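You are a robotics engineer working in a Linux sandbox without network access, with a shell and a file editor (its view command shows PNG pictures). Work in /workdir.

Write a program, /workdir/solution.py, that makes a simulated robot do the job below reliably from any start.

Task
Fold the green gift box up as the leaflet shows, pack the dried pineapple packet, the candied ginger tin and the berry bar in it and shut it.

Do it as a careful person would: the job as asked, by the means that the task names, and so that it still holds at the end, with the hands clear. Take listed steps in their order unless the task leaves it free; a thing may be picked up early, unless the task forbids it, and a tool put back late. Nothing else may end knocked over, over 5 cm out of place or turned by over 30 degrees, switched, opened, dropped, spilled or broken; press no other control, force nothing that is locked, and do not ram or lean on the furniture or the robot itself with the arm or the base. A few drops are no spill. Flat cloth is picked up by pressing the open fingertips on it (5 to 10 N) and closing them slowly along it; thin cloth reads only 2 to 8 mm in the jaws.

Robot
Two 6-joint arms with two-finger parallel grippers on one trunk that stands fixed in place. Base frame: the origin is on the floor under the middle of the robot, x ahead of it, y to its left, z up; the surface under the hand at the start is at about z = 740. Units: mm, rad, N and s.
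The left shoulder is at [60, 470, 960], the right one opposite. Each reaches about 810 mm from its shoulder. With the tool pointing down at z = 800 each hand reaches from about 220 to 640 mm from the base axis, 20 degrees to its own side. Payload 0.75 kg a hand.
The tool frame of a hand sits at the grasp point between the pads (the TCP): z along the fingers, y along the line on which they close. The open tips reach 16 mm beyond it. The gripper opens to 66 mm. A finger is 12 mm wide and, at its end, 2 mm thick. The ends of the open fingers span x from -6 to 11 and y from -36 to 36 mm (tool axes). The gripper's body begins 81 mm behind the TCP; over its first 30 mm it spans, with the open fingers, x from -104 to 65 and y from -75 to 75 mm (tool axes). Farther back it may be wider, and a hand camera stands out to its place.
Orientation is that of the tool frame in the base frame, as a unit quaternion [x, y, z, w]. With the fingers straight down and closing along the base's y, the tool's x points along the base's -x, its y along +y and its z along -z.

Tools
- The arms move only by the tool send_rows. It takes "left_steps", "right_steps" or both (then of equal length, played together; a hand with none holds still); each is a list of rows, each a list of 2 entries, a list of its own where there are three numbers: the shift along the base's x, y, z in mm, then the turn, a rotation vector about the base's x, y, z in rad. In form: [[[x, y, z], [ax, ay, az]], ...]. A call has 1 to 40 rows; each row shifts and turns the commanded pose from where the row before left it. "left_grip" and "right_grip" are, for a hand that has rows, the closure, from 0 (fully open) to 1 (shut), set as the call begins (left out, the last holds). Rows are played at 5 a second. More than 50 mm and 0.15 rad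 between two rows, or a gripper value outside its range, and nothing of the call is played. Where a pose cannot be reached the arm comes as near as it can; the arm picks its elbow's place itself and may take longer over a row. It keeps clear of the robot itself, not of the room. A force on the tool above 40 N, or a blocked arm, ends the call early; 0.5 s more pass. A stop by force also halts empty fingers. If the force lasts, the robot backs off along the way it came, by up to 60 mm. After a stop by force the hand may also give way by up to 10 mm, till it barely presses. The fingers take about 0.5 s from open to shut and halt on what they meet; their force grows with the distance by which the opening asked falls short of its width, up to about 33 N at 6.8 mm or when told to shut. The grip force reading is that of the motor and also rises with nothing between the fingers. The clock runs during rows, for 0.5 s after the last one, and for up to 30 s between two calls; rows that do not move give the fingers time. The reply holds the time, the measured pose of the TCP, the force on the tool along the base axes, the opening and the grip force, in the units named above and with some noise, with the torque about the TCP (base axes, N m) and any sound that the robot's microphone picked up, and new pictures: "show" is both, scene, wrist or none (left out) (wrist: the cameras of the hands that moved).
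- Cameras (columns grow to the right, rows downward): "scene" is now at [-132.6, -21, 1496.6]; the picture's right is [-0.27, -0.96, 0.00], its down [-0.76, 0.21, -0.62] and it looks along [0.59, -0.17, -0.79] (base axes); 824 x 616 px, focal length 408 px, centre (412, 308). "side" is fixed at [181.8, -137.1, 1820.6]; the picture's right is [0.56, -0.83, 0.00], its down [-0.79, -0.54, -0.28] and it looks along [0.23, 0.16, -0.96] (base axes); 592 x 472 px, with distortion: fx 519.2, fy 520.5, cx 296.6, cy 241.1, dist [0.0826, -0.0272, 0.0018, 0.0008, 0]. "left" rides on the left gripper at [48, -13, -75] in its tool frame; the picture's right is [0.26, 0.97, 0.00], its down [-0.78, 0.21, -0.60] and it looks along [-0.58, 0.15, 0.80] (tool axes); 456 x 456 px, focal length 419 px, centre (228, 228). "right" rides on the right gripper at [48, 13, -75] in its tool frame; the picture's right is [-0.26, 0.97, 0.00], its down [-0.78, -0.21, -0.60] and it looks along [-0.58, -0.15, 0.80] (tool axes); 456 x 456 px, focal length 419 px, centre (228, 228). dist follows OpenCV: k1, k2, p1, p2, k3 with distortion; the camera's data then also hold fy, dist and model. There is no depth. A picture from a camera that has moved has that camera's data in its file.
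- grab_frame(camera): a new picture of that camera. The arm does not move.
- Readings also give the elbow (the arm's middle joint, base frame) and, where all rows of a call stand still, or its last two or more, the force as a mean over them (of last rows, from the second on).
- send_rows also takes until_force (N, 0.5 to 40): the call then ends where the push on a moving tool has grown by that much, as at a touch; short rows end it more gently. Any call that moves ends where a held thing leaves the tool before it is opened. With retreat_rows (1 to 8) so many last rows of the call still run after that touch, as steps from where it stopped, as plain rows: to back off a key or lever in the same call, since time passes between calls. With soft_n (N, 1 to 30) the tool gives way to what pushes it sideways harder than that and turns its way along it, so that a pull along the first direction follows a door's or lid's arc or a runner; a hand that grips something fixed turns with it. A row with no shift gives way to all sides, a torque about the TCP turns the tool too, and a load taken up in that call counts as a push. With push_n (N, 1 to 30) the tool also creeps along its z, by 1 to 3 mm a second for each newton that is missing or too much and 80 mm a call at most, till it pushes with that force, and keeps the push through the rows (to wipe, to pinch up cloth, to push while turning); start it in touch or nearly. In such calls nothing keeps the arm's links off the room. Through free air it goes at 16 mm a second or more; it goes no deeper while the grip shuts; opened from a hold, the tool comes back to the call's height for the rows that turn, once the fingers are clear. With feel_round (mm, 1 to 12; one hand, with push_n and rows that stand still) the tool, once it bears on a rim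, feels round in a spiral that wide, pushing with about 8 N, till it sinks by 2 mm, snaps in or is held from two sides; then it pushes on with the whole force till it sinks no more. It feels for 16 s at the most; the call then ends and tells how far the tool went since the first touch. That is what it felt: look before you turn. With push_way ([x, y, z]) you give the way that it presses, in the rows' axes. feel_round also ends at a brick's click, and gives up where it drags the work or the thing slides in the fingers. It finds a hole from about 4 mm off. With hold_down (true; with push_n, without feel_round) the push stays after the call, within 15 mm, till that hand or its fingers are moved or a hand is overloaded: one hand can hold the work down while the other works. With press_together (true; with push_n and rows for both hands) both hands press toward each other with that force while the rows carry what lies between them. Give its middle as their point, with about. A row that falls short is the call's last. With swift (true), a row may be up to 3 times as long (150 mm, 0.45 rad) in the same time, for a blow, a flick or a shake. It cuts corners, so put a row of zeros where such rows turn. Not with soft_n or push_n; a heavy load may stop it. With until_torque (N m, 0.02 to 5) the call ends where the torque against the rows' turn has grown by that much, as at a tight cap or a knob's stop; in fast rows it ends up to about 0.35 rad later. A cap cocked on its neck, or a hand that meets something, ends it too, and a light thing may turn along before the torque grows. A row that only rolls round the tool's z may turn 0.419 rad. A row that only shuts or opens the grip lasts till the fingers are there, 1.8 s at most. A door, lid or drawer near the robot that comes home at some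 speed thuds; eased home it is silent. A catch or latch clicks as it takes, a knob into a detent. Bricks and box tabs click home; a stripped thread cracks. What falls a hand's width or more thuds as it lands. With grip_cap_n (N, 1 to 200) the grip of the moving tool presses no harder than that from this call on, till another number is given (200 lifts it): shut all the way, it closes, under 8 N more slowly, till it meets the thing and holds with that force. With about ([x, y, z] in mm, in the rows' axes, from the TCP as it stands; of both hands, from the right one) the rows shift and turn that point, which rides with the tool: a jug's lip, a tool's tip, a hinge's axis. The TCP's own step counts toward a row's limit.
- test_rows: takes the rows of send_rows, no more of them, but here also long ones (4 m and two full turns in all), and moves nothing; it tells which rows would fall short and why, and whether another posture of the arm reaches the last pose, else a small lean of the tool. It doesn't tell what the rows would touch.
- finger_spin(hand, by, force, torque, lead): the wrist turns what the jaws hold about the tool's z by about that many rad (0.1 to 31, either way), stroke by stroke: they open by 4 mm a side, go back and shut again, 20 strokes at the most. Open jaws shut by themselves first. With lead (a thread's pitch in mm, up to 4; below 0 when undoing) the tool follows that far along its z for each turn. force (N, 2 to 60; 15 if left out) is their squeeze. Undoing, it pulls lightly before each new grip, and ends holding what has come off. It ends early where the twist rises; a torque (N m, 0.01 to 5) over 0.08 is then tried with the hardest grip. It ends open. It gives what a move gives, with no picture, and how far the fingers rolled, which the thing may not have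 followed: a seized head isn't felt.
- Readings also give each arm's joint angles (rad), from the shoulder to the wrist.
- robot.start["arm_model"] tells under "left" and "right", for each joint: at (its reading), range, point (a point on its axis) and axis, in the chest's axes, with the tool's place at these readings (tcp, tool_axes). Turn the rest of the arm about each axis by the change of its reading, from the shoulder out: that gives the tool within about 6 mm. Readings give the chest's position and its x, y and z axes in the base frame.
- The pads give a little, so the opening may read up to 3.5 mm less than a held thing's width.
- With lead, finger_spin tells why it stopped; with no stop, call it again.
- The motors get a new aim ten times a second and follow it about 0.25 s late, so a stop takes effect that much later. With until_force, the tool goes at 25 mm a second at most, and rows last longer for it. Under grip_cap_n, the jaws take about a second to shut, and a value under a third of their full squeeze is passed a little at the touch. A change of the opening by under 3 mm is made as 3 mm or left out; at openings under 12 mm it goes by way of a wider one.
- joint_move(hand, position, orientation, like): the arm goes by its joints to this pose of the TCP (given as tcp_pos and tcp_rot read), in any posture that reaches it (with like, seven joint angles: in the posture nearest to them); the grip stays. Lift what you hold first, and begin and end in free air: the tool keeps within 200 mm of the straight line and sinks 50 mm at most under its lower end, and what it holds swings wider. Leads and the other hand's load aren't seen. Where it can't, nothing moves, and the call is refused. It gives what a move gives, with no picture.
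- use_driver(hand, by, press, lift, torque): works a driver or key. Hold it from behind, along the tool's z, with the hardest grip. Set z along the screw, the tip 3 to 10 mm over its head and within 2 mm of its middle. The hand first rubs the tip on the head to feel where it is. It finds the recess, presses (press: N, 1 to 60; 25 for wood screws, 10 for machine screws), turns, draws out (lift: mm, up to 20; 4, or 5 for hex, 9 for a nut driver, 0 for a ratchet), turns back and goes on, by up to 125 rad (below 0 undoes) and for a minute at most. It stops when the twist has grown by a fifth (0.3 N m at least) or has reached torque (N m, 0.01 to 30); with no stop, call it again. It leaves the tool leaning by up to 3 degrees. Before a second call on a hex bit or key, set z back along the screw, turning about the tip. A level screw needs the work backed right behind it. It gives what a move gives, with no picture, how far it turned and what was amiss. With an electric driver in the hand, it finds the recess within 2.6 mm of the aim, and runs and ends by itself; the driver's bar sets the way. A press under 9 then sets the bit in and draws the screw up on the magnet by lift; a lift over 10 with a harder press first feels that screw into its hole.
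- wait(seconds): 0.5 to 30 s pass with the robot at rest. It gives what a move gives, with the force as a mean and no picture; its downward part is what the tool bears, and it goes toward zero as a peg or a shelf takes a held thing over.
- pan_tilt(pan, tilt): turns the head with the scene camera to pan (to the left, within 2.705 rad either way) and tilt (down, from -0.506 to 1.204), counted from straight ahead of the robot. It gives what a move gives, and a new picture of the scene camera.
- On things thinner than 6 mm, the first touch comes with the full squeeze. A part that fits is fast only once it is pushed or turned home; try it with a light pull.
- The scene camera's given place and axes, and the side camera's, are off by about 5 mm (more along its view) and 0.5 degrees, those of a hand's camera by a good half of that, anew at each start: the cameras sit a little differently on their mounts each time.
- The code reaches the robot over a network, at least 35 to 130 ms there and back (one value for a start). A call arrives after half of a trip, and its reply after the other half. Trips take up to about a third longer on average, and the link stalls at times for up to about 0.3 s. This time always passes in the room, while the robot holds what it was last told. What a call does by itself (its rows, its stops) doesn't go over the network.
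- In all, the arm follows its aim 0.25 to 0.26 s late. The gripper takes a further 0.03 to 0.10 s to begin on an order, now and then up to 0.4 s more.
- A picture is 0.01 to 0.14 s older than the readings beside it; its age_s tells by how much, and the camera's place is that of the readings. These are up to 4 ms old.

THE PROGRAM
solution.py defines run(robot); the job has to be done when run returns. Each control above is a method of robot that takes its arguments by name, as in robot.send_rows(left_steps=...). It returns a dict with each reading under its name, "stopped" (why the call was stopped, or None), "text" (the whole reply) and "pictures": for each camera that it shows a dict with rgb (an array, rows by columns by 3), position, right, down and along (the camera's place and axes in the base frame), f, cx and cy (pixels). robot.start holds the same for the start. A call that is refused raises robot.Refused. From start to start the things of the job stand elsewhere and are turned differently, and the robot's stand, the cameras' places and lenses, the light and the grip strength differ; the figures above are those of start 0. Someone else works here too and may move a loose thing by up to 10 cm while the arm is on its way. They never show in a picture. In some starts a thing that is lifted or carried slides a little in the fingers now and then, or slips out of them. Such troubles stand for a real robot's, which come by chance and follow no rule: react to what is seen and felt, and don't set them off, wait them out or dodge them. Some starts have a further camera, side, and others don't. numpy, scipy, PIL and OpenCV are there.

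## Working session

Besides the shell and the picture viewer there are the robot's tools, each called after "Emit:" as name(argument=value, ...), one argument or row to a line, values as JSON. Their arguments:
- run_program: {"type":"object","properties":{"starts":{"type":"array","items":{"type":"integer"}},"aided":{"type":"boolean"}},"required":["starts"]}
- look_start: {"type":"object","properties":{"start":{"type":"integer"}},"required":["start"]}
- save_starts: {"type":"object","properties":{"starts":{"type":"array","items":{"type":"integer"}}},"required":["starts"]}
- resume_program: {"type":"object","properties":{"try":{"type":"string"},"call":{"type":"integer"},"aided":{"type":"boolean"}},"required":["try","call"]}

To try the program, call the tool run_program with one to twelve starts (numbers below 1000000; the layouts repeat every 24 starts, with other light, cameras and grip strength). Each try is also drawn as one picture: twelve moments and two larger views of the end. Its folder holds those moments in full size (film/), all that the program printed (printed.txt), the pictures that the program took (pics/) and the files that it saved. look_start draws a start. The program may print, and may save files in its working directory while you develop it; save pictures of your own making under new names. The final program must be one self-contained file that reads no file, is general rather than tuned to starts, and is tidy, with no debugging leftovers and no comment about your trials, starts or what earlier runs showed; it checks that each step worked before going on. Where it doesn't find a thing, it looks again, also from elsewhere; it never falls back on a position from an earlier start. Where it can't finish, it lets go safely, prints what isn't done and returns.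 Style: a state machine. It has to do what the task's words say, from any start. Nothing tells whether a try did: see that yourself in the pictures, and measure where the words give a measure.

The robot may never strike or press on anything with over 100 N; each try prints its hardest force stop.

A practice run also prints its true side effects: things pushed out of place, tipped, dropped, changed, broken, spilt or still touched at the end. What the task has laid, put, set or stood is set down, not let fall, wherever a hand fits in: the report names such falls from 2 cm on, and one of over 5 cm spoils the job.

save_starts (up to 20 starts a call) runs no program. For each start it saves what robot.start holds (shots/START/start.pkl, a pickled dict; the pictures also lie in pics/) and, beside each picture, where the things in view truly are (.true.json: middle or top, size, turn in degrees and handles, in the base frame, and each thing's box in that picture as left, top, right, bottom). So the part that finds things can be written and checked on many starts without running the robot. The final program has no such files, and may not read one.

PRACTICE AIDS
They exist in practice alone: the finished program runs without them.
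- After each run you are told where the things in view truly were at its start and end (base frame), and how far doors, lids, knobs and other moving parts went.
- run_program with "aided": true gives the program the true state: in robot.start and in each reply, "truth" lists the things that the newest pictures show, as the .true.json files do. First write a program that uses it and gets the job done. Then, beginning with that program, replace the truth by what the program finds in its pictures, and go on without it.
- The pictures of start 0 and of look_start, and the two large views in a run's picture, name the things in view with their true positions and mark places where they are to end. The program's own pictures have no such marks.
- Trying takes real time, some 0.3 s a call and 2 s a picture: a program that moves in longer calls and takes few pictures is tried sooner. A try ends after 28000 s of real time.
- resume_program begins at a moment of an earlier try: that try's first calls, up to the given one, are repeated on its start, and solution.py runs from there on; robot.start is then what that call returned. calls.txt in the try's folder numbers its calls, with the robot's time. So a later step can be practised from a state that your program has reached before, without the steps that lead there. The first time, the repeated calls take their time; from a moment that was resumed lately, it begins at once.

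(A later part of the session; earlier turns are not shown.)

```bash
cd /workdir; cat src/00_dev.py src/10_geom.py src/20_arm.py
```

```text
import pickle, sys, time, json
import numpy as np
np.set_printoptions(precision=2,suppress=True,linewidth=200)
_OUT=[None]
def trace(*a):
    if _OUT[0] is None: print(*a)
    else: print(*[round(float(x),2) if isinstance(x,(float,np.floating)) else x for x in a],file=_OUT[0],flush=True)
import collections
import contextlib
import functools
import itertools

import numpy as np
import cv2
from scipy.ndimage import map_coordinates
from scipy.optimize import least_squares
from scipy.spatial import ConvexHull, cKDTree
from scipy.spatial.distance import cdist
from scipy.spatial.transform import Rotation

DEG = np.pi / 180
TABLE = 740.0
HANDS = LEFT, RIGHT = "left", "right"
OTHER = {LEFT: RIGHT, RIGHT: LEFT}
SIGN = {LEFT: -1, RIGHT: 1}  # of the box's x on that side
UP = np.array([0.0, 0.0, 1.0])
ZERO = np.zeros(3)
DOWN = np.diag([-1.0, 1.0, -1.0])


class Failed(Exception):
    """A step of the job that cannot be completed."""


class Stopped(Failed):
    """A move that ended early."""


# ---------------------------------------------------------------- geometry

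def vec(*values):
    return np.array(values, float)


def unit(v):
    v = np.asarray(v, float)
    return v / np.linalg.norm(v)


def rot(v):
    return cv2.Rodrigues(np.asarray(v, float))[0]


def rotvec(R):
    return Rotation.from_matrix(R).as_rotvec()


def rx(a):
    c, s = np.cos(a), np.sin(a)
    return np.array([[1, 0, 0], [0, c, -s], [0, s, c]])


def ry(a):
    c, s = np.cos(a), np.sin(a)
    return np.array([[c, 0, s], [0, 1, 0], [-s, 0, c]])


def rz(a):
    c, s = np.cos(a), np.sin(a)
    return np.array([[c, -s, 0], [s, c, 0], [0, 0, 1]])


def wrap(a):
    return (a + np.pi) % (2 * np.pi) - np.pi


def tool_frame(along, closing):
    """Tool axes with the fingers along one direction and the jaws closing near another."""
    z = unit(along)
    y = unit(np.asarray(closing, float) - z * np.dot(closing, z))
    return np.column_stack([np.cross(y, z), y, z])


# ---------------------------------------------------------------- the arms

SHOULDER = {"left": vec(60, 470, 960), "right": vec(60, -470, 960)}
JOINT_LOW = vec(-3.05, -1.81, 0.035, -3.05, -1.83, -3.05)
JOINT_HIGH = vec(3.05, 1.221, 3.10, 3.05, 2.199, 3.05)
UPPER_ARM, FOREARM, HAND_LENGTH = vec(59.55, 0, 300), 300.0, 199.7
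JOINT_STIFFNESS = vec(65, 300, 200, 17, 100, 10) * 1000  # N mm / rad
TIP = vec(2.8, 0, 16.2)  # middle of the finger ends in the tool frame
OPEN = 66.0


def forward(hand, q, joints=False):
    """Nominal tool pose; with joints, also a point on each joint axis and the axes."""
    R0 = rz(q[0])
    R1 = R0 @ ry(q[1])
    R2 = R1 @ ry(q[2])
    R3 = R2 @ rz(q[3])
    R = R3 @ ry(q[4]) @ rz(q[5])
    shoulder = SHOULDER[hand]
    elbow = shoulder + R1 @ UPPER_ARM
    wrist = elbow + FOREARM * R2[:, 2]
    p = wrist + HAND_LENGTH * R[:, 2]
    if not joints:
        return p, R
    return (p, R, np.array([shoulder, shoulder, elbow, elbow, wrist, wrist]),
            np.array([[0, 0, 1], R0[:, 1], R0[:, 1], R2[:, 2], R3[:, 1], R[:, 2]]))


def inverse(hand, p, R):
    """Nominal joint angles with the elbow up, or None beyond the arm's reach."""
    w = p - HAND_LENGTH * R[:, 2] - SHOULDER[hand]
    upper, crank = np.linalg.norm(UPPER_ARM), np.arctan2(UPPER_ARM[0], UPPER_ARM[2])
    c = (w @ w - upper ** 2 - FOREARM ** 2) / (2 * upper * FOREARM)
    if abs(c) > 1:
        return None
    bend = np.arccos(c)
    q0 = np.arctan2(w[1], w[0])
    q1 = np.arctan2(np.hypot(w[0], w[1]), w[2]) - np.arctan2(FOREARM * np.sin(bend), upper + FOREARM * c) - crank
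    M = (rz(q0) @ ry(q1 + bend + crank)).T @ R
    return vec(q0, q1, bend + crank, np.arctan2(M[1, 2], M[0, 2]),
               np.arccos(np.clip(M[2, 2], -1, 1)), np.arctan2(M[2, 1], -M[2, 0]))


def jacobian(hand, q):
    p, _, points, axes = forward(hand, q, True)
    return np.cross(axes, p - points).T


def finger_corners(gap, side):
    """Corners of one wedge-shaped finger in the tool frame."""
    corners = [(x, y, 16.3) for x in (-2.2, 7.9) for y in (0.1, 1.75)]
    corners += [(x, y, -40) for x in (-20.7, 19.1) for y in (5.2, 26.8)]
    return (np.array(corners) + (0, gap / 2, 0)) * (1, side, 1)


def block_surface(low, high, step=10.0):
    """Points all over the faces of a block."""
    axes = [np.linspace(a, b, 2 + int((b - a) / step)) for a, b in zip(low, high)]
    grid = np.stack(np.meshgrid(*axes), -1).reshape(-1, 3)
    return grid[((grid == low) | (grid == high)).any(1)]


# The hand as blocks in the tool frame: rail, motor, long bracket, camera. A finger is a wedge.
HAND_BLOCKS = np.array([[(-35, -75, -111), (25, 75, -81)], [(-28, -32, -215), (28, 32, -111)],
                        [(-104, -23, -128), (-35, 23, -81)], [(25, -30, -111), (65, 30, -78)]], float)
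HAND_SURFACE = np.vstack([block_surface(*block) for block in HAND_BLOCKS])
FINGER_SURFACE = np.vstack([finger_corners(0, 1)[:4] * (1 - t) + finger_corners(0, 1)[4:] * t
                            for t in np.linspace(0, 1.7, 18)])
FINGER_FACES = np.unique(ConvexHull(FINGER_SURFACE).equations.round(3), axis=0)
FOREARM_RADIUS = 33.0


def at_tip(tip, R):
    """The tool pose that has the finger ends at this point."""
    return tip - R @ TIP, R


def tip_drop(R, gap):
    """How far the lowest corner of the fingers lies under the middle of their ends."""
    corners = np.vstack([finger_corners(gap, side)[:4] for side in (1, -1)]) - TIP
    return -(corners @ R[2]).min()


def picture_pose(picture):
    axes = np.column_stack([picture["right"], picture["down"], picture["along"]])
    return np.array(picture["position"], float), Rotation.from_matrix(axes).as_matrix()


class Arm:
    """One arm: its calibration, its latest reading and the slack of its joints."""

    # joint zeros (rad), base shift (mm), base tilt (rad), camera shift (mm), camera turn (rad)
    ERROR_SIZE = np.r_[vec(2, 1, 1, 4, 1.5, 2) * DEG, 9, 9, 1.5, 0.4 * DEG, 0.4 * DEG, 3, 3, 3, [0.8 * DEG] * 3]

    def __init__(self, name, start):
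        self.name = name
        self.side = 1 if name == "left" else -1
        self.error = np.zeros(17)
        self.read(start)
        p, R = forward(name, self.q)
        c, C = picture_pose(start["pictures"][name])
        self.camera_at, self.camera_axes = R.T @ (c - p), R.T @ C
        self.command = self.q.copy()   # joint angles of the commanded pose
        self.goal = self.q.copy()      # where that command is meant to bring the joints
        self.load = np.zeros(3)        # the force with which the fingertips are meant to push there
        self.strained = self.q.copy()  # the goal plus the give of the joints under that force
        self.way = np.ones(6)          # the way each joint last turned
        self.trim = np.zeros(6)
        self.carried = None            # points on what the jaws hold, in the tool frame

    def read(self, reply):
        p = np.array(reply[self.name + "_tcp_pos"], float)
        q = inverse(self.name, p, Rotation.from_quat(reply[self.name + "_tcp_rot"]).as_matrix())
        if q is None:
            flip = np.where([1, 0, 0, 1, 0, 1], -self.side, 1)
            q = np.array(reply[self.name + "_joint angles"])[[0, 1, 3, 4, 5, 6]] * flip
        self.q = q
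        self.gap = reply[self.name + "_finger_gap"]
        self.force = np.array(reply[self.name + "_ft_force"], float)

    def pose(self, q=None, error=None):
        """True pose of the tool at the given joint readings."""
        e = self.error if error is None else error
        p, R = forward(self.name, (self.q if q is None else q) + e[:6])
        tilt = rot((e[9], e[10], 0))
        return SHOULDER[self.name] + tilt @ (p - SHOULDER[self.name]) + e[6:9], tilt @ R

    def tip(self, q=None):
        p, R = self.pose(q)
        return p + R @ TIP

    def camera_in_tool(self, error=None):
        e = self.error if error is None else error
        return self.camera_at + e[11:14], self.camera_axes @ rot(e[14:17])

    def camera(self, picture, error=None):
        """True pose of the hand camera when it took the picture."""
        c, C = picture_pose(picture)
        R = C @ self.camera_axes.T
        q = inverse(self.name, c - R @ self.camera_at, R)
        p, R = self.pose(q, error)
        at, axes = self.camera_in_tool(error)
        return p + R @ at, R @ axes

    def solve(self, p, R, margin=0.045):
        """Joint readings at which the tool truly has this pose, or None."""
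        e = self.error
        tilt = rot((e[9], e[10], 0))
        q = inverse(self.name, SHOULDER[self.name] + tilt.T @ (p - e[6:9] - SHOULDER[self.name]), tilt.T @ R)
        if q is None:
            return None
        q = q - e[:6]
        upper = JOINT_HIGH - margin * vec(1, 0.2, 1, 1, 1, 1)
        if np.any(q < JOINT_LOW + margin) or np.any(q > upper) or q[2] < 0.5 or q[4] < 0.2:
            return None
        return q

    def forearm(self, q):
        _, _, points, _ = forward(self.name, q, True)
        return points[2] + self.error[6:9], points[4] + self.error[6:9]

    def surface(self, q=None, gap=None):
        """Points on the hand and forearm at q, or else at the goal."""
        q = self.goal if q is None else q
        p, R = self.pose(q)
        finger = FINGER_SURFACE + (0, (self.gap if gap is None else gap) / 2, 0)
        elbow, wrist = self.forearm(q)
        across = tool_frame(wrist - elbow, (0.1, 0.1, 1))
        ring = FOREARM_RADIUS * np.array([across @ rz(a)[:, 0] for a in np.arange(12) * np.pi / 6])
        return np.vstack([np.vstack([HAND_SURFACE, finger, finger * (1, -1, 1)]) @ R.T + p]
                         + [elbow + (wrist - elbow) * t + ring for t in np.linspace(0, 1.1, 18)])

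    def clearance(self, q, gap, points):
        """How far the hand with the forearm, and how far the fingers, stay from the points; exact up to 60 mm."""
        p, R = self.pose(q)
        local = (points - p) @ R
        local = np.vstack([local[(abs(local - (-20, 0, -100)) < (145, 135, 175)).all(1)], (0, 0, 77)])
        body = np.maximum(np.maximum(HAND_BLOCKS[:, None, 0] - local, local - HAND_BLOCKS[:, None, 1]), 0)
        elbow, wrist = self.forearm(q)
        high = np.vstack([points[points[:, 2] > min(elbow[2], wrist[2]) - FOREARM_RADIUS - 60], (0, 0, 0)])
        along = np.clip((high - elbow) @ (wrist - elbow) / FOREARM ** 2, 0, 1)
        forearm = np.linalg.norm(high - elbow - np.outer(along, wrist - elbow), axis=1).min() - FOREARM_RADIUS
        local[:, 1] = abs(local[:, 1]) - gap / 2
        return (min(np.sqrt((body ** 2).sum(2).min()), forearm),
                (local @ FINGER_FACES[:, :3].T + FINGER_FACES[:, 3]).max(1).min())

    def headroom(self, q):
        """How far the hand's body stays from the table and from the robot's own platform."""
        p, R = self.pose(q)
        body = HAND_SURFACE @ R.T + p
        nominal = np.vstack([body, p + R @ TIP]) - self.error[6:9]
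        beside = np.maximum(nominal[:, 0] - 165, nominal[:, 2] - 842) - 22 * np.r_[HAND_SURFACE[:, 0] < -60, 0]
        return min(body[:, 2].min() - TABLE, beside.min())

    def pushing(self, q, force):
        """Joint goal with which the fingertips, held at q, push with this force."""
        _, R, points, axes = forward(self.name, q, True)
        return q + np.cross(axes, points[4] + R @ (TIP + (0, 0, HAND_LENGTH)) - points) @ force / JOINT_STIFFNESS

    def slack(self, q):
        """Middle and half width of the band of commands that leave the joints at q."""
        _, R, points, axes = forward(self.name, q, True)
        masses = ((0.8, 0.3 * points[1] + 0.7 * points[2]), (0.73, 0.4 * points[2] + 0.6 * points[4]),
                  (0.77, points[4] + 108 * R[:, 2] - 17 * R[:, 0]))
        shoulder, elbow = (abs(sum(m * np.cross(at - points[j], (0, 0, -0.00981)) @ axes[j]
                                   for m, at in masses[j - 1:])) for j in (1, 2))
        return (vec(0, -0.145 * shoulder, -0.14 * elbow, 0, 0, 0) * DEG,
                vec(0.08, 0.103 * shoulder, 0.11 * elbow, 0.14, 0.16, 0.12) * DEG)

    def aim(self, q, load=(0, 0, 0)):
        """The command that takes the joints from the last goal on to q, pushing with the load."""
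        self.load = np.array(load, float)
        strained = self.pushing(q, self.load)
        moving = abs(strained - self.strained) > 0.02 * DEG
        self.way = np.where(moving, np.sign(strained - self.strained), self.way)
        self.goal, self.strained = q, np.where(moving, strained, self.strained)
        middle, half = self.slack(q)
        return strained + middle + self.trim + self.way * half

    def forget(self):
        """After a stop the command is the measured pose, as near as the last reading tells it."""
        self.command, self.goal, self.strained = self.q.copy(), self.q.copy(), self.q.copy()
        self.load = np.zeros(3)


class Mover:
    """Moves both arms along true poses and keeps their readings."""

    def __init__(self, robot):
        self.robot = robot
        self.arms = {name: Arm(name, robot.start) for name in HANDS}
        self.reply = robot.start
        self.clicks = 0

    def note(self, reply):
        self.reply = reply
        self.clicks += "click" in reply["text"]
        for arm in self.arms.values():
            arm.read(reply)
        return reply

    def synchronise(self, name):
        """Give the arm an absolute command that keeps it where it is, so that rows start from a known one."""
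        arm = self.arms[name]
        arm.forget()
        command = arm.aim(arm.q.copy())
        p, R = forward(name, command)
        try:
            self.note(self.robot.joint_move(hand=name, position=p.tolist(),
                                            orientation=Rotation.from_matrix(R).as_quat().tolist()))
            arm.command = command
        except self.robot.Refused:
            pass

    def line(self, name, poses, step=25.0, turn=0.1):
        """Joint goals along straight lines through the poses."""
        arm = self.arms[name]
        p0, R0 = arm.pose(arm.goal)
        goals = []
        for p, R in poses:
            w = rotvec(R @ R0.T)
            n = int(np.ceil(max(np.linalg.norm(p - p0) / step, np.linalg.norm(w) / turn, 1e-6)))
            goals += [arm.solve(p0 + (p - p0) * t, rot(w * t) @ R0) for t in np.arange(1, n + 1) / n]
            p0, R0 = p, R
        if any(q is None for q in goals) or abs(np.diff([arm.goal] + goals, axis=0)).max() > 1:
            raise Failed(f"the {name} arm cannot follow a way to {np.round(poses[-1][0])}")
        return goals

    def play(self, goals, gaps=None, rest=1, loads=None, **options):
        """Run lists of joint goals, one per hand, side by side; loads lists the push at each goal."""
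        count = max(len(g) for g in goals.values())
        commands = {}
        for name, own in goals.items():
            arm = self.arms[name]
            pushes = (loads or {}).get(name, [arm.load] * len(own))
            commands[name] = [arm.command] + [arm.aim(q, push) for q, push in zip(own, pushes)]
            commands[name] += [commands[name][-1]] * (count - len(own))
        self.send(commands, gaps, rest, **options)

    def send(self, commands, gaps=None, rest=1, pace=48.0, **options):
        """Turn lists of joint commands into rows no longer than pace, and send them."""
        rows = {name: [] for name in commands}
        poses = {name: [forward(name, q) for q in own] for name, own in commands.items()}
        for k in range(1, len(next(iter(poses.values())))):
            moves = {name: (own[k][0] - own[k - 1][0], rotvec(own[k][1] @ own[k - 1][1].T))
                     for name, own in poses.items()}
            n = 1 + int(max(max(np.linalg.norm(d) / pace, np.linalg.norm(w) / 0.145) for d, w in moves.values()))
            for name, (d, w) in moves.items():
                rows[name] += [[(d / n).tolist(), (w / n).tolist()]] * n
        for name in rows:
            rows[name] += [[[0, 0, 0], [0, 0, 0]]] * rest
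            self.arms[name].command = commands[name][-1]
        for first in range(0, len(next(iter(rows.values()))), 40):
            call = {name + "_steps": own[first:first + 40] for name, own in rows.items()}
            for name, gap in (gaps or {}).items():
                call[name + "_grip"] = float(np.clip(1 - gap / OPEN, 0, 1))
            reply = self.note(self.robot.send_rows(**call, **options))
            if reply["stopped"] or "out of reach" in reply["text"]:
                for name in HANDS:
                    self.synchronise(name)
                raise Stopped(f"a move fell short: {reply['stopped'] or 'out of reach'}")

    def go(self, name, *poses, gap=None, step=25.0, turn=0.1, **options):
        self.play({name: self.line(name, poses, step, turn)}, None if gap is None else {name: gap}, **options)

    def grip(self, name, gap, rest=4, **options):
        self.send({name: [self.arms[name].command]}, {name: gap}, rest, **options)

    def settle(self, name, tolerance=1.0):
        """In free air, trim the command until the fingertips truly are at the goal. A stretched arm is left be."""
        arm = self.arms[name]
        for allowed in tolerance * vec(1, 1.3, 1.7) + np.interp(arm.goal[2], (0.6, 0.9), (2, 0)):
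            if np.linalg.norm(arm.tip() - arm.tip(arm.goal)) < allowed:
                break
            miss = arm.goal - arm.q
            miss[abs(miss) * np.maximum(np.linalg.norm(jacobian(name, arm.q), axis=0), 60) < 0.3] = 0
            way = np.where(miss == 0, arm.way, np.sign(miss))
            arm.trim += miss * np.where(way == arm.way, 0.9, 0.5)
            arm.way = way
            self.send({name: [arm.command, arm.aim(arm.goal)]}, rest=2)
```

```bash
cd /workdir; cat src/35_box.py src/40_plan.py src/43_touch.py
```

```text
# ---------------------------------------------------------------- the box as hinged panels

def mirrored(half):
    return np.vstack([half, (np.array(half) * (-1, 1))[::-1]])


def make_panels():
    """For each panel: its parent, a point on its crease, the way from the crease to its free edge, its outline."""
    front = [(0.1, -90.2), (5.9, -92), (9.3, -95.4), (11.2, -101), (83.5, -101), (83.5, -50.6)]
    tuck = [(73.3, 200.7), (73.2, 224.3), (71.4, 231.8), (66.9, 238.4), (60.6, 242.9), (52.9, 245)]
    ear = np.array([(83, 52), (125.1, 52), (130.2, 57.4), (130.2, 83.5), (105.4, 98), (83, 99.6)])
    wing = [(76.5, 101.6), (90.6, 107.1), (100.6, 115.8), (111.2, 130.4), (119.2, 145.2), (119.2, 181.2), (76.5, 196.2)]
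    panels = {"floor": (None, (0, 50.6), (0, 1), mirrored([(85.2, -50.6), (85.2, 50.6)])),
              "front": ("floor", (0, -50.6), (0, -1), mirrored(front)),
              "back": ("floor", (0, 50.6), (0, 1), mirrored([(83.5, 50.6), (83.5, 101.4)])),
              "lid": ("back", (0, 101.4), (0, 1), mirrored([(77, 101.4), (77, 200.7)])),
              "tuck": ("lid", (0, 200.7), (0, 1), mirrored(tuck))}
    for side, s in (("left", -1), ("right", 1)):
        for name, parent, x, outline in (
                ("front ear", "front", 83, ear * (1, -1)), ("back ear", "back", 83, ear), ("wing", "lid", 76.5, wing),
                ("outer", "floor", 85.2, [(85.2, -52), (135.8, -52), (135.8, 52), (85.2, 52)]),
                ("top", side + " outer", 135.8, [(135.8, -49), (140.9, -48.7), (140.9, 48.7), (135.8, 49)]),
                ("inner", side + " top", 140.9, [(140.9, -48.7), (189, -45.8), (189, 45.8), (140.9, 48.7)])):
            panels[f"{side} {name}"] = (parent, (s * x, 0), (s, 0), np.array(outline) * (s, 1))
    return panels


PANELS = make_panels()
CREASES = [name for name in PANELS if name != "floor"]


def spread_over(outline, step=7.0):
    """Points all over a flat outline."""
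    grid = np.mgrid[-200:200:step, -110:250:step].reshape(2, -1).T
    inside = [point for point in grid if cv2.pointPolygonTest(np.float32(outline), tuple(point), False) > 0]
    return np.vstack(inside + [along_polygon(outline, step / 2)[0]])


PANEL_POINTS = {name: spread_over(panel[3]) for name, panel in PANELS.items()}


class Box:
    """The box's place (x, y, yaw) on the table and the angles of its creases in degrees."""

    def __init__(self, place, angles=None, pivot=None):
        self.place = np.array(place, float)
        self.angles = {name: 0.0 for name in PANELS} | (angles or {})
        self.pivot = pivot  # the panel that lies on the table if the floor does not
        self.frames = {}

    def bent(self, changes, pivot=None):
        return Box(self.place, self.angles | changes, pivot)

    def moved(self, place):
        return Box(place, self.angles)

    def bending(self, *keys, step=7):
        """The shapes on the way from this one through keys of crease angles."""
        shapes = [self]
        for key in keys:
            last = shapes[-1]
            count = 1 + int(max(abs(angle - last.angles[name]) for name, angle in key.items()) / step)
            shapes += [last.bent({name: last.angles[name] + (angle - last.angles[name]) * t for name, angle in key.items()},
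                                 self.pivot) for t in np.arange(1, count + 1) / count]
        return shapes

    def sliding(self, place):
        """The box at places on the way to another one."""
        change = np.r_[place[:2] - self.place[:2], wrap(place[2] - self.place[2])]
        count = 2 + int(max(np.linalg.norm(change[:2]) / 8, abs(change[2]) / 0.06))
        return [self.moved(self.place + change * t) for t in np.linspace(0, 1, count)]

    def frame(self, panel="floor"):
        """Turn and shift that take a panel's points from the flat blank to where they are now."""
        if panel not in self.frames:
            if panel == "floor":
                R, p = rz(self.place[2]), np.r_[self.place[:2], TABLE + CARD / 2]
                hinged, angle = self.pivot or "floor", -self.angles[self.pivot or "floor"]
            else:
                (R, p), hinged, angle = self.frame(PANELS[panel][0]), panel, self.angles[panel]
            _, crease, outward, _ = PANELS[hinged]
            fold, pivot = rot(vec(outward[1], -outward[0], 0) * angle * DEG), vec(*crease, 0)
            self.frames[panel] = R @ fold, p + R @ (pivot - fold @ pivot)
        return self.frames[panel]

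    def point(self, x, y, z=0.0, panel="floor"):
        """Base-frame place of a point of a panel; z counts from the middle of the card toward its inner face."""
        R, p = self.frame(panel)
        return p + R @ vec(x, y, z)

    def way(self, x, y, z=0.0, panel="floor"):
        return self.frame(panel)[0] @ vec(x, y, z)

    def local(self, point):
        R, p = self.frame()
        return (point - p) @ R

    def outline(self, panel):
        R, p = self.frame(panel)
        return p + PANELS[panel][3] @ R[:, :2].T

    def surface(self, panels=PANELS):
        frames = {name: self.frame(name) for name in panels}
        return np.vstack([p + PANEL_POINTS[name] @ R[:, :2].T for name, (R, p) in frames.items()])

    def raised(self):
        """Points on the card that stands off the table."""
        points = self.surface()
        return points[points[:, 2] > TABLE + 6]

    def pinch(self, panel, x, y, axis, depth, flip):
        """Pose (tip, axes) of jaws on a panel: the fingers point along the axis, and end this deep beyond (x, y)."""
        R = tool_frame(self.way(*axis, 0, panel), flip * self.way(0, 0, 1, panel))
        return self.point(x, y, 0, panel) + R[:, 2] * depth, R

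    def tool(self, azimuth, elevation, roll=0):
        """Tool axes for a hand that leans toward an azimuth of the box; all in degrees.

        At roll 0 the jaws close level and the side of the hand with the long bracket is uppermost."""
        return rz(self.place[2] + azimuth * DEG) @ ry((270 - elevation) * DEG) @ rz(np.pi + roll * DEG)


# ---------------------------------------------------------------- ways through free air

JOINT_STEP = vec(0.05, 0.05, 0.06, 0.12, 0.1, 0.13)


class Planner(Mover):
    """Takes a hand from place to place without touching the box, the things or the other arm."""

    def __init__(self, robot):
        super().__init__(robot)
        self.box = None
        self.bench = None
        self.goods = {}   # places of the goods that lie on the table
        self.packed = {}  # places, in the box's frame, of those that lie in the box
        self.unsure = set()  # the goods that have to be looked for again
        self.spots_tried = []  # where goods were to be put aside
        self.reseated = collections.Counter()  # how often each has been moved in the box
        self.in_hand = None  # name, grasp and former place of the one that is being carried

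    def things(self, without=None):
        """Points on everything on the table but the box."""
        points = [np.zeros((0, 3)) if self.bench is None else self.bench.points]
        return np.vstack(points + [good_surface(name, place) for name, place in self.goods.items() if name != without])

    def obstacles(self, name, without=None):
        card = [] if self.box is None else [self.box.surface()]
        card += [good_surface(good, self.in_box(place), TABLE + CARD) for good, place in self.packed.items() if good != without]
        return np.vstack([self.arms[OTHER[name]].surface(), self.things(without)] + card)

    def in_box(self, place):
        """A place in the box's frame as a place on the table."""
        return np.r_[to_table(place[:2], self.box.place), place[2] + self.box.place[2]]

    def room(self, name, q, gap, points):
        """How far the hand, and what it carries, stay from the points, the table and the robot."""
        arm = self.arms[name]
        room = min(*arm.clearance(q, gap, points), arm.headroom(q), arm.tip(q)[2] - TABLE)
        if arm.carried is not None:
            p, R = arm.pose(q)
            carried, near = p + arm.carried @ R.T, points[abs(points - p).max(1) < 100]
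            room = min(room, carried[:, 2].min() - TABLE, cdist(carried, near).min(initial=60))
        return room

    def parked(self, name):
        """Joint angles at which a hand is out of the way and its camera looks at the work place."""
        arm = self.arms[name]
        eye, (at, axes) = vec(290, 350 * arm.side - 15, 1070), arm.camera_in_tool()
        R = tool_frame(vec(430, -15 - 70 * arm.side, TABLE + 20) - eye, UP) @ axes.T
        return arm.solve(eye - R @ at, R)

    def park(self, *names):
        for name in names:
            self.travel(name, self.parked(name))

    def detours(self, name, q):
        """Joint angles near q, with the hand raised or drawn back."""
        arm = self.arms[name]
        p, R = arm.pose(q)
        home = unit((SHOULDER[name] - p) * (1, 1, 0))
        shifts = [way * length for way in (UP, -R[:, 2], unit(UP + home), unit(UP - (1, 0, 0)))
                  for length in (35, 80, 140, 210)]
        return [q] + [near for near in (arm.solve(p + shift, R) for shift in shifts) if near is not None]

    def travel(self, name, target, gap=None, margin=20, **options):
        """Swing to the joint angles by the shortest of some ways that keep clear of everything."""
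        arm, points = self.arms[name], self.obstacles(name)
        if abs(target - arm.goal).max() < 1e-6 and (gap is None or abs(gap - arm.gap) < 2):
            return
        widest = max(arm.gap, gap or 0)
        ends = [(arm.tip(q), self.room(name, q, widest, points)) for q in (arm.goal, target)]
        known = {}

        def free(a, b):
            key = a.tobytes(), b.tobytes()
            if key not in known:
                count = 1 + int(2.5 * max(abs(b - a) / JOINT_STEP))
                steps = (a + (b - a) * t for t in np.random.default_rng(0).permutation(np.linspace(0, 1, count + 1)))
                known[key] = all(self.room(name, q, widest, points) > min(
                    [margin] + [room - 2 + 0.1 * np.linalg.norm(arm.tip(q) - tip) for tip, room in ends]) for q in steps)
            return known[key]

        middles = [], [self.parked(name)], [arm.solve(vec(330, 180 * arm.side, 1000), DOWN)]
        ways = [[arm.goal, a] + middle + [b, target] for a in self.detours(name, arm.goal)
                for b in self.detours(name, target) for middle in middles]
        for way in sorted(ways, key=lambda way: np.linalg.norm(np.diff(way, axis=0) / JOINT_STEP, axis=1).sum()):
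            if all(free(way[k], way[k + 1]) for k in [0, -2] + list(range(1, len(way) - 2))):
                goals = [a + (b - a) * t for a, b in zip(way, way[1:])
                         for t in np.linspace(0, 1, 1 + int(np.ceil(max(abs(b - a) / JOINT_STEP))))[1:]] + [target]
                arm.trim = np.zeros(6)
                return self.play({name: goals}, None if gap is None else {name: gap},
                                 loads={name: [ZERO] * len(goals)}, **options)
        raise Failed(f"the {name} hand finds no free way to {np.round(arm.tip(target))}")

    def joints(self, name, poses):
        """Joint goals for a chain of poses (tip, axes), or None where the arm cannot follow it."""
        goals = []
        for tip, R, *_ in poses:
            q = self.arms[name].solve(*at_tip(tip, R))
            if q is None or goals and abs(q - goals[-1]).max() > 0.9:
                return None
            goals.append(q)
        return goals

    def reach(self, name, tip, R, gap=None, **options):
        q = self.arms[name].solve(*at_tip(tip, R))
        if q is None:
            raise Failed(f"the {name} hand does not reach {np.round(tip)}")
        self.travel(name, q, gap, **options)

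    def now(self, name):
        """Where the finger ends are meant to be, and the tool's axes."""
        arm = self.arms[name]
        return arm.tip(arm.goal), arm.pose(arm.goal)[1]

    def slide(self, name, *tips, **options):
        """Move the finger ends along straight lines without turning the hand."""
        R = self.now(name)[1]
        self.go(name, *[at_tip(tip, R) for tip in tips], **options)

    def stroke(self, name, steps, gap=None, **options):
        """Move through steps (tip, axes, force with which the finger ends push)."""
        goals = self.joints(name, [self.now(name)] + steps)
        if goals is None:
            raise Failed(f"the {name} arm cannot follow a stroke to {np.round(steps[-1][0])}")
        self.play({name: goals[1:]}, None if gap is None else {name: gap},
                  loads={name: [load for _, _, load in steps]}, **options)


# ---------------------------------------------------------------- touching the card

SLIDING_FRICTION = 0.3


def unloaded(poses):
    return [(tip, R, ZERO) for tip, R in poses]


def backed(pose, length):
    """The pose drawn back along the fingers."""
    return pose[0] - pose[1][:, 2] * length, pose[1]


class Toucher(Observer):
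    """Holds down, drags and pinches."""

    def swept(self, name, poses, gap):
        """Points on a hand on its way through the poses."""
        goals = self.joints(name, poses)
        if goals is None:
            raise Failed(f"the {name} arm cannot follow a stroke to {np.round(poses[-1][0])}")
        return np.vstack([self.arms[name].surface(q, gap) for q in goals[::1 + len(goals) // 6] + goals[-1:]])

    def pressing_poses(self, name, paths, points, hands=np.zeros((0, 3))):
        """Poses in which the shut fingertips follow one of the paths, as steep and as far from everything as can be."""
        arm, best = self.arms[name], (-99, None)
        for rank, path in enumerate(paths):
            home = np.arctan2(*(SHOULDER[name] - path[0])[1::-1]) / DEG
            for elevation, aside, roll in itertools.product((82, 70, 60, 51, 43), range(-75, 76, 15), (0, 90, -90)):
                cost = 0.25 * (90 - elevation) + 0.03 * abs(aside) + 3 * rank
                if 50 - cost < best[0]:
                    continue
                R = Box((0, 0, 0)).tool(home + aside, elevation, roll)
                poses = [(point + UP * tip_drop(R, 0), R) for point in path]
                goals = self.joints(name, [(poses[0][0] + 22 * UP, R)] + poses + [(poses[-1][0] + 22 * UP, R)])
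                if goals is None:
                    continue
                room = 25
                for q in goals[1:-1][::1 + len(path) // 4] + goals[-2:-1]:
                    room = min(room, *arm.clearance(q, 0, points), min(arm.clearance(q, 0, hands)) - 14,
                               arm.headroom(q), (q[2] - 0.5) * 120, (q[4] - 0.15) * 120, (2.9 - abs(q[5])) * 60)
                if room > 4 and 2 * room - cost > best[0]:
                    best = 2 * room - cost, poses
        return best[1]

    def press_on(self, name, pose, force):
        tip, R = pose
        self.reach(name, tip + 22 * UP, R, 0)
        self.confirm_box()
        self.stroke(name, [(tip + UP * height, R, -UP * force * share)
                           for height, share in ((12, 0), (5, 0), (2, 0), (0, 0), (0, 0.3), (0, 0.6), (0, 1))])

    def hold_down(self, name, spots, force, shapes, hands):
        """Press the card on the table at one of the spots, clear of the shapes it takes and of the other hand's way."""
        points = np.vstack([shape.raised() for shape in shapes[::1 + len(shapes) // 10] + shapes[-1:]] + [self.things()])
        poses = self.pressing_poses(name, [[self.box.point(x, y, CARD / 2)] for x, y in spots], points, hands)
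        if poses is None:
            raise Failed(f"the {name} hand finds no room to hold the card down")
        self.press_on(name, poses[0], force)

    def lift_off(self, name, height=22):
        """End a push and raise the fingertips."""
        tip, R = self.now(name)
        sideways = self.arms[name].load * (1, 1, 0)
        self.stroke(name, [(tip, R, sideways), (tip + UP * height / 2, R, sideways), (tip + UP * height, R, ZERO)])

    def drag(self, poses, force):
        """Press with one or both hands and take what is under the fingertips along their poses."""
        goals, loads = {}, {}
        for name, own in poses.items():
            self.press_on(name, own[0], force)
            ways = np.gradient([tip for tip, _ in own], axis=0)
            ways /= np.linalg.norm(ways, axis=1, keepdims=True) + 0.2
            goals[name], loads[name] = self.joints(name, own), list(force * (SLIDING_FRICTION * ways - UP))
        self.play(goals, loads=loads, rest=2)
        for name in poses:
            trace("drag", name, self.arms[name].tip() - self.now(name)[0], self.arms[name].force)
        for name, own in poses.items():
            tip, R = np.r_[self.arms[name].tip()[:2], own[-1][0][2]], own[-1][1]
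            self.stroke(name, [(tip, R, -UP * force), (tip, R, ZERO), (tip + 10 * UP, R, ZERO), (tip + 22 * UP, R, ZERO)])

    def take(self, name, pose, approach, thickness=CARD, gap=24):
        """Come along the fingers to the pose and shut the jaws on the card there."""
        self.reach(name, *backed(pose, approach), gap)
        self.confirm_box()
        self.slide(name, pose[0], step=8)
        self.settle(name)
        self.grip(name, 0)
        trace("  take", name, self.arms[name].gap)
        if not max(0.35, thickness - 3.5) < self.arms[name].gap < thickness + 3:
            raise Failed(f"the {name} jaws missed the card")

    def leave(self, name, back=34, gap=22):
        """Open the jaws and draw them back."""
        self.stroke(name, unloaded([self.now(name)]))
        self.grip(name, gap, grip_cap_n=200)
        self.slide(name, backed(self.now(name), back)[0])

    def best_pinch(self, name, panel, pinches, shapes, hands=np.zeros((0, 3))):
        """The pinch with which a hand follows a panel through the shapes with the most room."""
        arm, things, best = self.arms[name], self.things(), (0, None)
        for pinch in pinches:
            poses = [shape.pinch(panel, *pinch) for shape in shapes]
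            goals = self.joints(name, [backed(poses[0], 30)] + poses + [backed(poses[-1], 34)])
            if goals is None:
                continue
            room = 40
            for q, shape in list(zip(goals, shapes[:1] + shapes + shapes[-1:]))[::2]:
                room = min(room, min(arm.clearance(q, 10, hands)) - 12, min(arm.clearance(q, 10, things)),
                           arm.clearance(q, 10, shape.surface())[0], arm.headroom(q) + 10,
                           (q[2] - 0.5) * 100, (q[4] - 0.2) * 150)
            if room > best[0]:
                best = room, pinch
        trace("  pinch", name, panel, best)
        if best[1] is None:
            raise Failed(f"the {name} hand finds no way to take the {panel}")
        return best[1]

    def follow(self, name, panel, pinch, shapes, load=ZERO):
        """Take a pinched panel through the shapes."""
        self.stroke(name, [(*shape.pinch(panel, *pinch), load) for shape in shapes])
        self.box = shapes[-1]

    def dwell(self, seconds=5):
        """Give a crease time to set."""
        self.note(self.robot.wait(seconds=seconds))
```

```bash
cd /workdir; cat src/47_fold.py src/48_pack.py
```

```text
# ---------------------------------------------------------------- folding the tray

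WING = "right wing"
WING_PINCH = (114, 138, (-1, 0), 23, 1)


class Folder(Aligner):
    """The steps that turn the flat blank into an open tray."""

    def hold_lid(self, shapes, hands):
        self.hold_down(LEFT, [(-45, 150), (-55, 125), (-60, 80)], 14, shapes, hands)

    def scoop_wing(self, push=8.0, gap=30):
        """Lift the lid's wing off the table: one finger presses against its edge and takes it up by friction."""
        box, R = self.box.bent({WING: 0}), self.box.tool(0, 86, 90)
        inward = box.way(-1, 0)
        beside = R[:, 1] * np.sign(R[:, 1] @ inward) * gap / 2
        edge = box.point(119.2, 160, 0, WING)
        tip = np.r_[(edge + beside)[:2], TABLE + tip_drop(R, gap)]
        start = tip - 5 * inward
        self.hold_lid([self.box], self.swept(RIGHT, [(start, R), (start + box.way(-40, 0, 45), R)], gap))
        self.reach(RIGHT, start + 22 * UP, R, gap)
        self.slide(RIGHT, start + 3 * UP)
        self.settle(RIGHT, 1.5)
        self.stroke(RIGHT, [(start, R, -UP * force) for force in (0, 2, 4)])
        tip[2] = self.arms[RIGHT].tip()[2]
        self.stroke(RIGHT, [(tip, R, inward * push * t - (4 + 3 * t) * UP) for t in np.linspace(0, 1, 5)], rest=2)
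        steps = [(tip, R, inward * push - force * UP) for force in (5, 3, 1.5)]
        for angle in range(0, 58, 3):
            shape = box.bent({WING: angle})
            load = inward * np.interp(angle, (21, 57), (push, 3)) + min(angle / 15, 1) * shape.way(0, 0, 1, WING)
            steps.append((shape.point(119.2, 160, 0, WING) + tip - edge, R, load))
        self.stroke(RIGHT, steps)
        self.stroke(RIGHT, unloaded([(steps[-1][0] + 5 * UP, R), (steps[-1][0] + 22 * UP - 15 * inward, R)]))
        self.lift_off(LEFT)
        self.box = box.bent({WING: 30})

    def sweep(self, panel, x, y, R, face, upto, hold, gap=0):
        """Fold a flap that already stands off the table, pushing its free edge (x, y) with the side of the fingers.

        At the angle face the flap lies along that side; from there on the fingertips push behind it."""
        def pose(angle, off=0.0):
            flap = self.box.bent({panel: max(angle, face)})
            edge = self.box.bent({panel: angle}).point(x, y, 0, panel)
            tip = edge - flap.way(*(12 * vec(*PANELS[panel][2])), 2.5 + off, panel)
            return np.r_[tip[:2], max(tip[2], TABLE + 3.5 + tip_drop(R, gap))], R

        def push(angle):
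            return np.interp(angle, (upto - 20, upto), (2, 4)) * self.box.bent({panel: max(angle, face - 30)}).way(0, 0, 1, panel)

        first = self.box.angles[panel]
        angles = np.linspace(first, upto, 2 + int(abs(upto - first) / 9))
        hold(self.box.bending({panel: upto}), self.swept(RIGHT, [pose(angle) for angle in angles], gap))
        self.reach(RIGHT, *pose(first, 7), gap)
        self.stroke(RIGHT, [(*pose(first), ZERO)] + [(*pose(angle), push(angle)) for angle in angles])
        self.dwell()
        self.stroke(RIGHT, unloaded([pose(angle, 3) for angle in np.linspace(upto, upto / 2, 7)[1:]] + [pose(upto / 2, 14)]))
        self.lift_off(LEFT)
        self.box = self.box.bent({panel: 0.57 * upto})

    def raise_wing(self):
        self.sweep(WING, 119.2, 160, self.box.tool(0, 60, 90), 84, 112, self.hold_lid)

    def crease_front(self):
        """Hold the front wall down and lift all the rest by the wing, so that the wall stands off the table afterwards."""
        start = self.box.bent({"front": 0}, "front")
        up = start.bending({"front": 56, "lid": -39}, step=4)
        self.hold_down(LEFT, [(-25, -80), (-50, -80), (-50, -70)], 10, up,
                       self.swept(RIGHT, [shape.pinch(WING, *WING_PINCH) for shape in up], 10))
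        self.take(RIGHT, self.box.pinch(WING, *WING_PINCH), 36)
        self.follow(RIGHT, WING, WING_PINCH, up, 1.5 * UP)
        self.dwell(3)
        self.lift_off(LEFT, 12)
        self.slide(LEFT, self.now(LEFT)[0] + start.way(-20, -50, 50))
        self.follow(RIGHT, WING, WING_PINCH, up[-1].bending({"front": 0, "lid": 0, "back": 21}, step=4))
        self.leave(RIGHT, 40)
        self.box = self.box.bent({"front": 30, "back": 0})

    def raise_back(self):
        """Fold the back wall in by the wing; the lid bends back and stays level, out of the way.

        The jaws can start the lid's crease only through a nearly flat wing, so they turn it flat on the way."""
        keys = (35, -4, 50), (70, -8, 15), (100, -50, 15), (122, -97, 35), (157, -146, 50)
        up = self.box.bending(*[{"back": back, "lid": lid, WING: wing} for back, lid, wing in keys
                                if back > self.box.angles["back"] and lid < self.box.angles["lid"]])
        down = up[-1].bending({"back": 110, "lid": -103}, {"back": 92, "lid": -86, WING: 108}, step=9)
        self.hold_down(LEFT, [(-25, -10), (-50, -20), (-65, -25)], 14, up,
                       self.swept(RIGHT, [shape.pinch(WING, *WING_PINCH) for shape in up], 10))
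        self.take(RIGHT, self.box.pinch(WING, *WING_PINCH), 36)
        self.stroke(RIGHT, [(*shape.pinch(WING, *WING_PINCH), np.interp(shape.angles["back"], (0, 150), (1, 3))
                             * shape.way(0, 0, 1, "back")) for shape in up[1:]])
        self.dwell(12)
        self.follow(RIGHT, WING, WING_PINCH, down)
        self.leave(RIGHT, 40)
        self.lift_off(LEFT)
        self.box = self.box.bent({"back": 73, "lid": -78, WING: 58})

    def raise_front(self):
        """Fold the front wall in with both open fingers, the hand leaning toward the robot as far as there is room."""
        arm, behind = self.arms[RIGHT], self.box.point(0, -101, -12, "front")
        for elevation in (65, 72, 80, 88):
            q = arm.solve(*at_tip(behind, self.box.tool(-90, elevation)))
            if q is not None and arm.headroom(q) > 8:
                break
        self.sweep("front", 0, -101, self.box.tool(-90, elevation), 162 - elevation, 155, lambda shapes, hands:
                   self.hold_down(LEFT, [(-55, 24), (-75, 24), (-110, 20), (-160, 20)], 13, shapes, hands), 62)

    def shift_by_front(self):
        """Slide the box by its front wall to where both hands can work on its sides."""
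        shapes = self.box.sliding(self.stage("walls"))
        pinch = self.best_pinch(RIGHT, "front", [(x, -101, (a, 1), 16, flip) for x in (35, 55) for a in (0, -0.25)
                                                 for flip in (1, -1)], shapes)
        self.take(RIGHT, self.box.pinch("front", *pinch), 28)
        self.follow(RIGHT, "front", pinch, shapes)
        self.settle(RIGHT)
        self.leave(RIGHT)

    def fold_ear(self, name, wall):
        """Pinch an ear from above and twist it round its crease, well past square."""
        panel, g, end = f"{name} {wall} ear", SIGN[name], 1 if wall == "back" else -1
        upright = self.box.bent({wall: 90})
        inward = upright.bending({panel: 152})
        back = inward[-1].bending({panel: 94}, step=9)
        pinch = self.best_pinch(name, panel, [(118 * g, 90 * end, (-a * g, -end), 12, flip)
                                              for a in (0.17, 0.05) for flip in (1, -1)], inward + back)
        self.hold_down(OTHER[name], [(-160 * g, 0), (-115 * g, 0)], 10, [self.box],
                       self.swept(name, [shape.pinch(panel, *pinch) for shape in inward], 24))
        self.take(name, self.box.pinch(panel, *pinch), 28)
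        angle = self.box.angles[wall]
        self.follow(name, panel, pinch, inward, -UP)
        self.dwell()
        self.follow(name, panel, pinch, back, -UP)
        self.leave(name)
        self.lift_off(OTHER[name])
        self.box = self.box.bent({wall: angle, panel: 90})

    def crease_side(self, name):
        """Roll the box over on its side wall, so that the wall stands off the table afterwards."""
        g, outer = SIGN[name], name + " outer"
        up = self.box.bent({outer: 0}, outer).bending({outer: 50}, step=6)
        down = up[::-1] + up[0].bending({"front": 93}, step=2)
        pinch = self.best_pinch(name, "front", [(x * g, -101, (a * g, 1), 20, flip) for x in (35, 50) for a in (0.27, 0.1)
                                                for flip in (1, -1)], up + down)
        self.take(name, self.box.pinch("front", *pinch), 32)
        self.follow(name, "front", pinch, up, -2 * UP)
        self.dwell(3)
        self.follow(name, "front", pinch, down, -2 * UP)
        self.leave(name)
        self.box = self.box.bent({outer: 24})

    def astride(self, name, x, z, lean, gap):
        """Pose of jaws across a side wall, the inner finger's end at (x, z), the hand leaning outward."""
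        g = SIGN[name]
        R = rot(self.box.way(1, 0) * np.interp(lean, (7, 25), (20, 4)) * DEG) @ self.box.tool(90 - 90 * g, 90 - lean, 90 * g)
        return self.box.point(g * x, 0, z) + R[:, 1] * np.sign(R[:, 1] @ self.box.way(g, 0)) * gap / 2, R

    def roll_wall(self, name):
        """Push a side wall up and roll its inner wall over the ears, ending astride of both."""
        g, outer, top, inner = SIGN[name], name + " outer", name + " top", name + " inner"
        first, rolled = self.box.angles[outer], self.box.angles[top] + self.box.angles[inner] > 45
        gap = 44 if rolled else 32

        def behind(angle, off=0):
            """A flat wall is pushed by the inner finger at its far end; a rolled one by the outer finger, lower down."""
            if rolled:
                lean = np.interp(angle, (50, 90), (45, 25))
                x, z = vec(87.5 + off, 0) + rz(angle * DEG)[:2, 0] * 38 + gap * vec(-np.cos(lean * DEG), np.sin(lean * DEG))
                return self.astride(name, x, z, lean, gap)
            z = max(10, 104 * np.sin(angle * DEG) - np.interp(angle, (20, 90), (18, 27)))
            return self.astride(name, 85.2 + 104 * np.cos(angle * DEG) + off, z, np.interp(angle, (20, 90), (32, 25)), 0)

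        self.reach(name, *behind(first, 32 if rolled else 17), gap * rolled)
        self.stroke(name, unloaded([behind(first, 8)])
                    + [(*behind(angle), self.box.way(-1.5 * g, 0)) for angle in np.linspace(first, 90, 10)])
        if not rolled:
            steps = []
            for shape in self.box.bent({outer: 90, top: 0, inner: 0}).bending({top: 45, inner: 45}, step=8)[1:]:
                x, _, z = self.box.local(shape.point(g * 162, 0, -1, inner))
                steps.append((*self.astride(name, abs(x), z, 25, gap), 3 * shape.way(0, 0, 1, inner)))
            self.stroke(name, steps, gap)
        self.stroke(name, [(*self.astride(name, 91 - gap - 3 * t, 52 - 24 * t, 25 - 18 * t, gap), -3 * UP)
                           for t in np.linspace(0, 1, 6)])
        self.box = self.box.bent({outer: 90, top: 100, inner: 36})

    def squeeze_wall(self, name, lean):
        """Narrow the jaws on a rolled wall by steps, the outer finger staying where it is. The tabs snap along the floor."""
        for gap, z, own_lean in ((33, 24, 3), (25, 22, 0), (18, 20, lean), (12, 20, lean), (8, 21, lean), (8, 22, 0)):
            for _ in range(3):
                with contextlib.suppress(Stopped):
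                    self.stroke(name, [(*self.astride(name, 86.5 - gap, z, own_lean, gap), -2 * UP)], gap, rest=2)
                    break

    def lock_wall(self, name, clicks):
        """Wipe the inner wall down between the jaws, harder each time, until its tabs add to the clicks heard so far."""
        for squeeze, push in ((12, 15), (17, 20), (22, 25)):
            self.grip(name, 0, rest=6, grip_cap_n=squeeze)
            self.stroke(name, [(*self.astride(name, 79.5, z, 0, 7), -push * share * UP)
                               for z, share in ((22, 0.4), (21, 0.85), (18, 1), (15, 1), (13, 1))], rest=3)
            self.stroke(name, unloaded([(self.arms[name].tip(), self.now(name)[1])]))
            if self.clicks > clicks:
                return
            self.grip(name, 13, grip_cap_n=200)
            self.stroke(name, unloaded([self.astride(name, 74.5, z, 0, 13) for z in (18, 25)]))

    def fold_side(self, name):
        """Fold a side wall over its ears until it hangs inside; the other hand steadies the box."""
        other, g, clicks = OTHER[name], SIGN[name], self.clicks
        first, ear = self.box.angles[other + " outer"] < 60, other + " back ear"

        def lean_back(*angles):
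            self.follow(other, ear, pinch, [self.box.bent({"back": angle, ear: 90}) for angle in angles], -4 * UP)

        if first:
            pinch = self.best_pinch(other, ear, [(-108 * g, 96, (slant * g, -1), 16, -g) for slant in (-0.15, 0, 0.12)],
                                    [self.box.bent({"back": angle}) for angle in (self.box.angles["back"], 91)])
            self.take(other, self.box.pinch(ear, *pinch), 28)
            lean_back(81, 86, 86)
            self.roll_wall(name)
            lean_back(90.5, 90.5)
        else:
            self.hold_wall(other, 20, 0)
            self.roll_wall(name)
            self.leave(other, 50)
            self.park(other)
        self.squeeze_wall(name, 0 if first else -6)
        self.lock_wall(name, clicks)
        self.leave(name, 55, 24 if self.clicks > clicks else OPEN)
        if first:
            self.leave(other, 50)
        self.box = self.box.bent({name + " top": 88, name + " inner": 92})

    def press_side(self, name):
        """Press on a folded side wall until its tabs click into the floor."""
        g = SIGN[name]
        R = rot(self.box.way(1, 0) * 10 * DEG) @ self.box.tool(90 - 90 * g, 90, 0)
        tip = self.box.point(g * 82, 0, 51.5)
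        self.reach(name, tip + 15 * UP, R, 0)
        self.confirm_box()
        self.settle(name)
        self.stroke(name, [(tip, R, -UP * force) for force in (0, 4, 8, 12, 14)], rest=3)
        self.lift_off(name)

    def on_wall(self, box, name, lean, y):
        g = SIGN[name]
        return box.point(g * 82.6, y, 31), rot(box.way(1, 0) * lean * DEG) @ box.tool(90 - 90 * g, 90, 90 * g)

    def hold_wall(self, name, lean, y):
        """Pinch a finished side wall from above, the hand leaning toward the robot."""
        pose = self.on_wall(self.box, name, lean, y)
        self.take(name, pose, 38, 6.5)
        self.stroke(name, [(*pose, -4 * UP)])

    def shift_by_wall(self, stage):
        """Slide the finished tray by a side wall to the place for a stage."""
        shapes = self.box.sliding(self.stage(stage))
        for part in (shapes, shapes[:1 + len(shapes) // 2], shapes[:4]):
            for name, lean in itertools.product((RIGHT, LEFT), (15, 0, 30, -15)):
                poses = [self.on_wall(shape, name, lean, -5) for shape in part]
                if self.joints(name, [backed(poses[0], 38)] + poses + [backed(poses[-1], 45)]):
                    self.hold_wall(name, lean, -5)
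                    self.stroke(name, unloaded(poses))
                    self.box = part[-1]
                    self.settle(name)
                    return self.leave(name, 45)
        raise Failed("the box is out of reach")


# ---------------------------------------------------------------- packing

PLAY = 6  # by which the jaws open in the box


class Filler(Folder):
    """Puts the goods into the open tray."""

    def slot(self, name):
        """Where one of the goods is to lie in the box: the packet near the middle, the others to either side of it.

        That leaves room for the fingers and for the lid's flaps."""
        across = to_table(SHAPE[PACKET], self.packed.get(PACKET, vec(4, 2, 0)))[:, 0]
        return vec({PACKET: 4, TIN: np.clip(across.max() + 26, 44, 52), BAR: np.clip(across.min() - 28, -45, -38)}[name], 2)

    def way_into_box(self, grasp, place):
        tip, R = on_good(grasp, self.in_box(place), TABLE + CARD)
        return [(tip + UP * height, R) for height in (68, 54, 40, 28, 18, 10, 5, 0)]

    def find_slot(self, name, grasps):
        """The first of the grasps with which one of the goods can be set down in its slot, and its place there."""
        arm, points = self.arms[LEFT], np.vstack([self.box.raised(), self.things(name)])
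        for grasp, closing in itertools.product(grasps, (90, 270) if name == TIN else (0, 180)):
            place = np.r_[self.slot(name), closing * DEG - np.arctan2(grasp.axes[1, 1], grasp.axes[0, 1])]
            goals = self.joints(LEFT, self.way_into_box(grasp, place))
            if goals is not None and abs(goals[0][5]) < 2.8:
                body, fingers = arm.clearance(goals[-1], SIZE[name][0] + PLAY, points)
                if min(body, arm.headroom(goals[-1])) > 6 and fingers > -4:
                    return grasp, place
        return None

    def pack(self, name):
        found = self.find_slot(name, self.free_grasps(name, self.see_good(name)))
        if found is None:
            self.draw_nearer(name)
        else:
            self.put_in(name, *found)

    def put_in(self, name, grasp, place):
        self.pick(name, grasp)
        self.reach(LEFT, *self.way_into_box(grasp, place)[0])
        self.check_held(name)
        self.confirm_box()
        down = self.way_into_box(self.grasp_seen(name, grasp), place)
        self.stroke(LEFT, unloaded(down[:1]))
        self.settle(LEFT)
        self.stroke(LEFT, unloaded(down[1:4]))
        self.settle(LEFT)
        self.stroke(LEFT, unloaded(down[4:]) + [(*down[-1], -1.5 * UP)])
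        self.let_go(self.in_box(place), self.arms[LEFT].gap + PLAY)
        self.slide(LEFT, down[-1][0] + 60 * UP, step=12)

    def reseat(self, name):
        """Take one of the goods up again in the box and set it down in its slot, if the jaws get at it."""
        place = self.in_box(self.packed[name])
        found = self.find_slot(name, self.free_grasps(name, place, -1))
        self.reseated[name] += 1
        if found is not None:
            self.goods[name] = place
            del self.packed[name]
            self.put_in(name, *found)

    def see_packed(self):
        """Look into the box from above and note which of the goods lie in it, and where."""
        names = set(self.packed) | {name for name in self.unsure
                                    if np.linalg.norm((self.goods.get(name, self.box.place) - self.box.place)[:2]) < 140}
        if not names & self.unsure:
            return
        self.park(RIGHT)
        view = self.view_from_above(LEFT, self.box.place)
        self.park(LEFT)
        found = {name: find_good(view, name, self.box.place, 75, TABLE + CARD) for name in names}
        self.unsure, self.packed = self.unsure | names, {}
        for name, (score, place) in sorted(found.items(), key=lambda item: -item[1][0]):
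            local = np.r_[to_local(place[:2], self.box.place), place[2] - self.box.place[2]]
            trace("  packed", name, score, local[:2], round(local[2] / DEG))
            free = all(outside(SHAPE[other], to_local(local[:2], own)) > 0 for other, own in self.packed.items())
            if score > GOOD_SCORE - 0.12 and free and (abs(to_table(SHAPE[name], local)) < (84, 55)).all():
                self.packed[name] = local
                self.goods.pop(name, None)
                self.unsure.remove(name)

    def misplaced(self):
        """One of the packed goods that lies where the lid's flaps have to go, on another, or in the slot of another."""
        for name in (name for name in (BAR, TIN, PACKET) if name in self.packed and self.reseated[name] < 2):
            rim = to_table(along_polygon(SHAPE[name], 6)[0], self.packed[name])
            room = [75.5 - abs(rim[:, 0]).max(), rim[:, 1].min() + 47]
            for other in set(SIZE) - {name}:
                needed = -4 if other in self.packed else 8 if other == BAR else 2
                place = self.packed.get(other, np.r_[self.slot(other), 0])
                room.append(outside(SHAPE[other], to_local(rim, place)).min() - needed)
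            if min(room) < 0:
                return name
        return None
```

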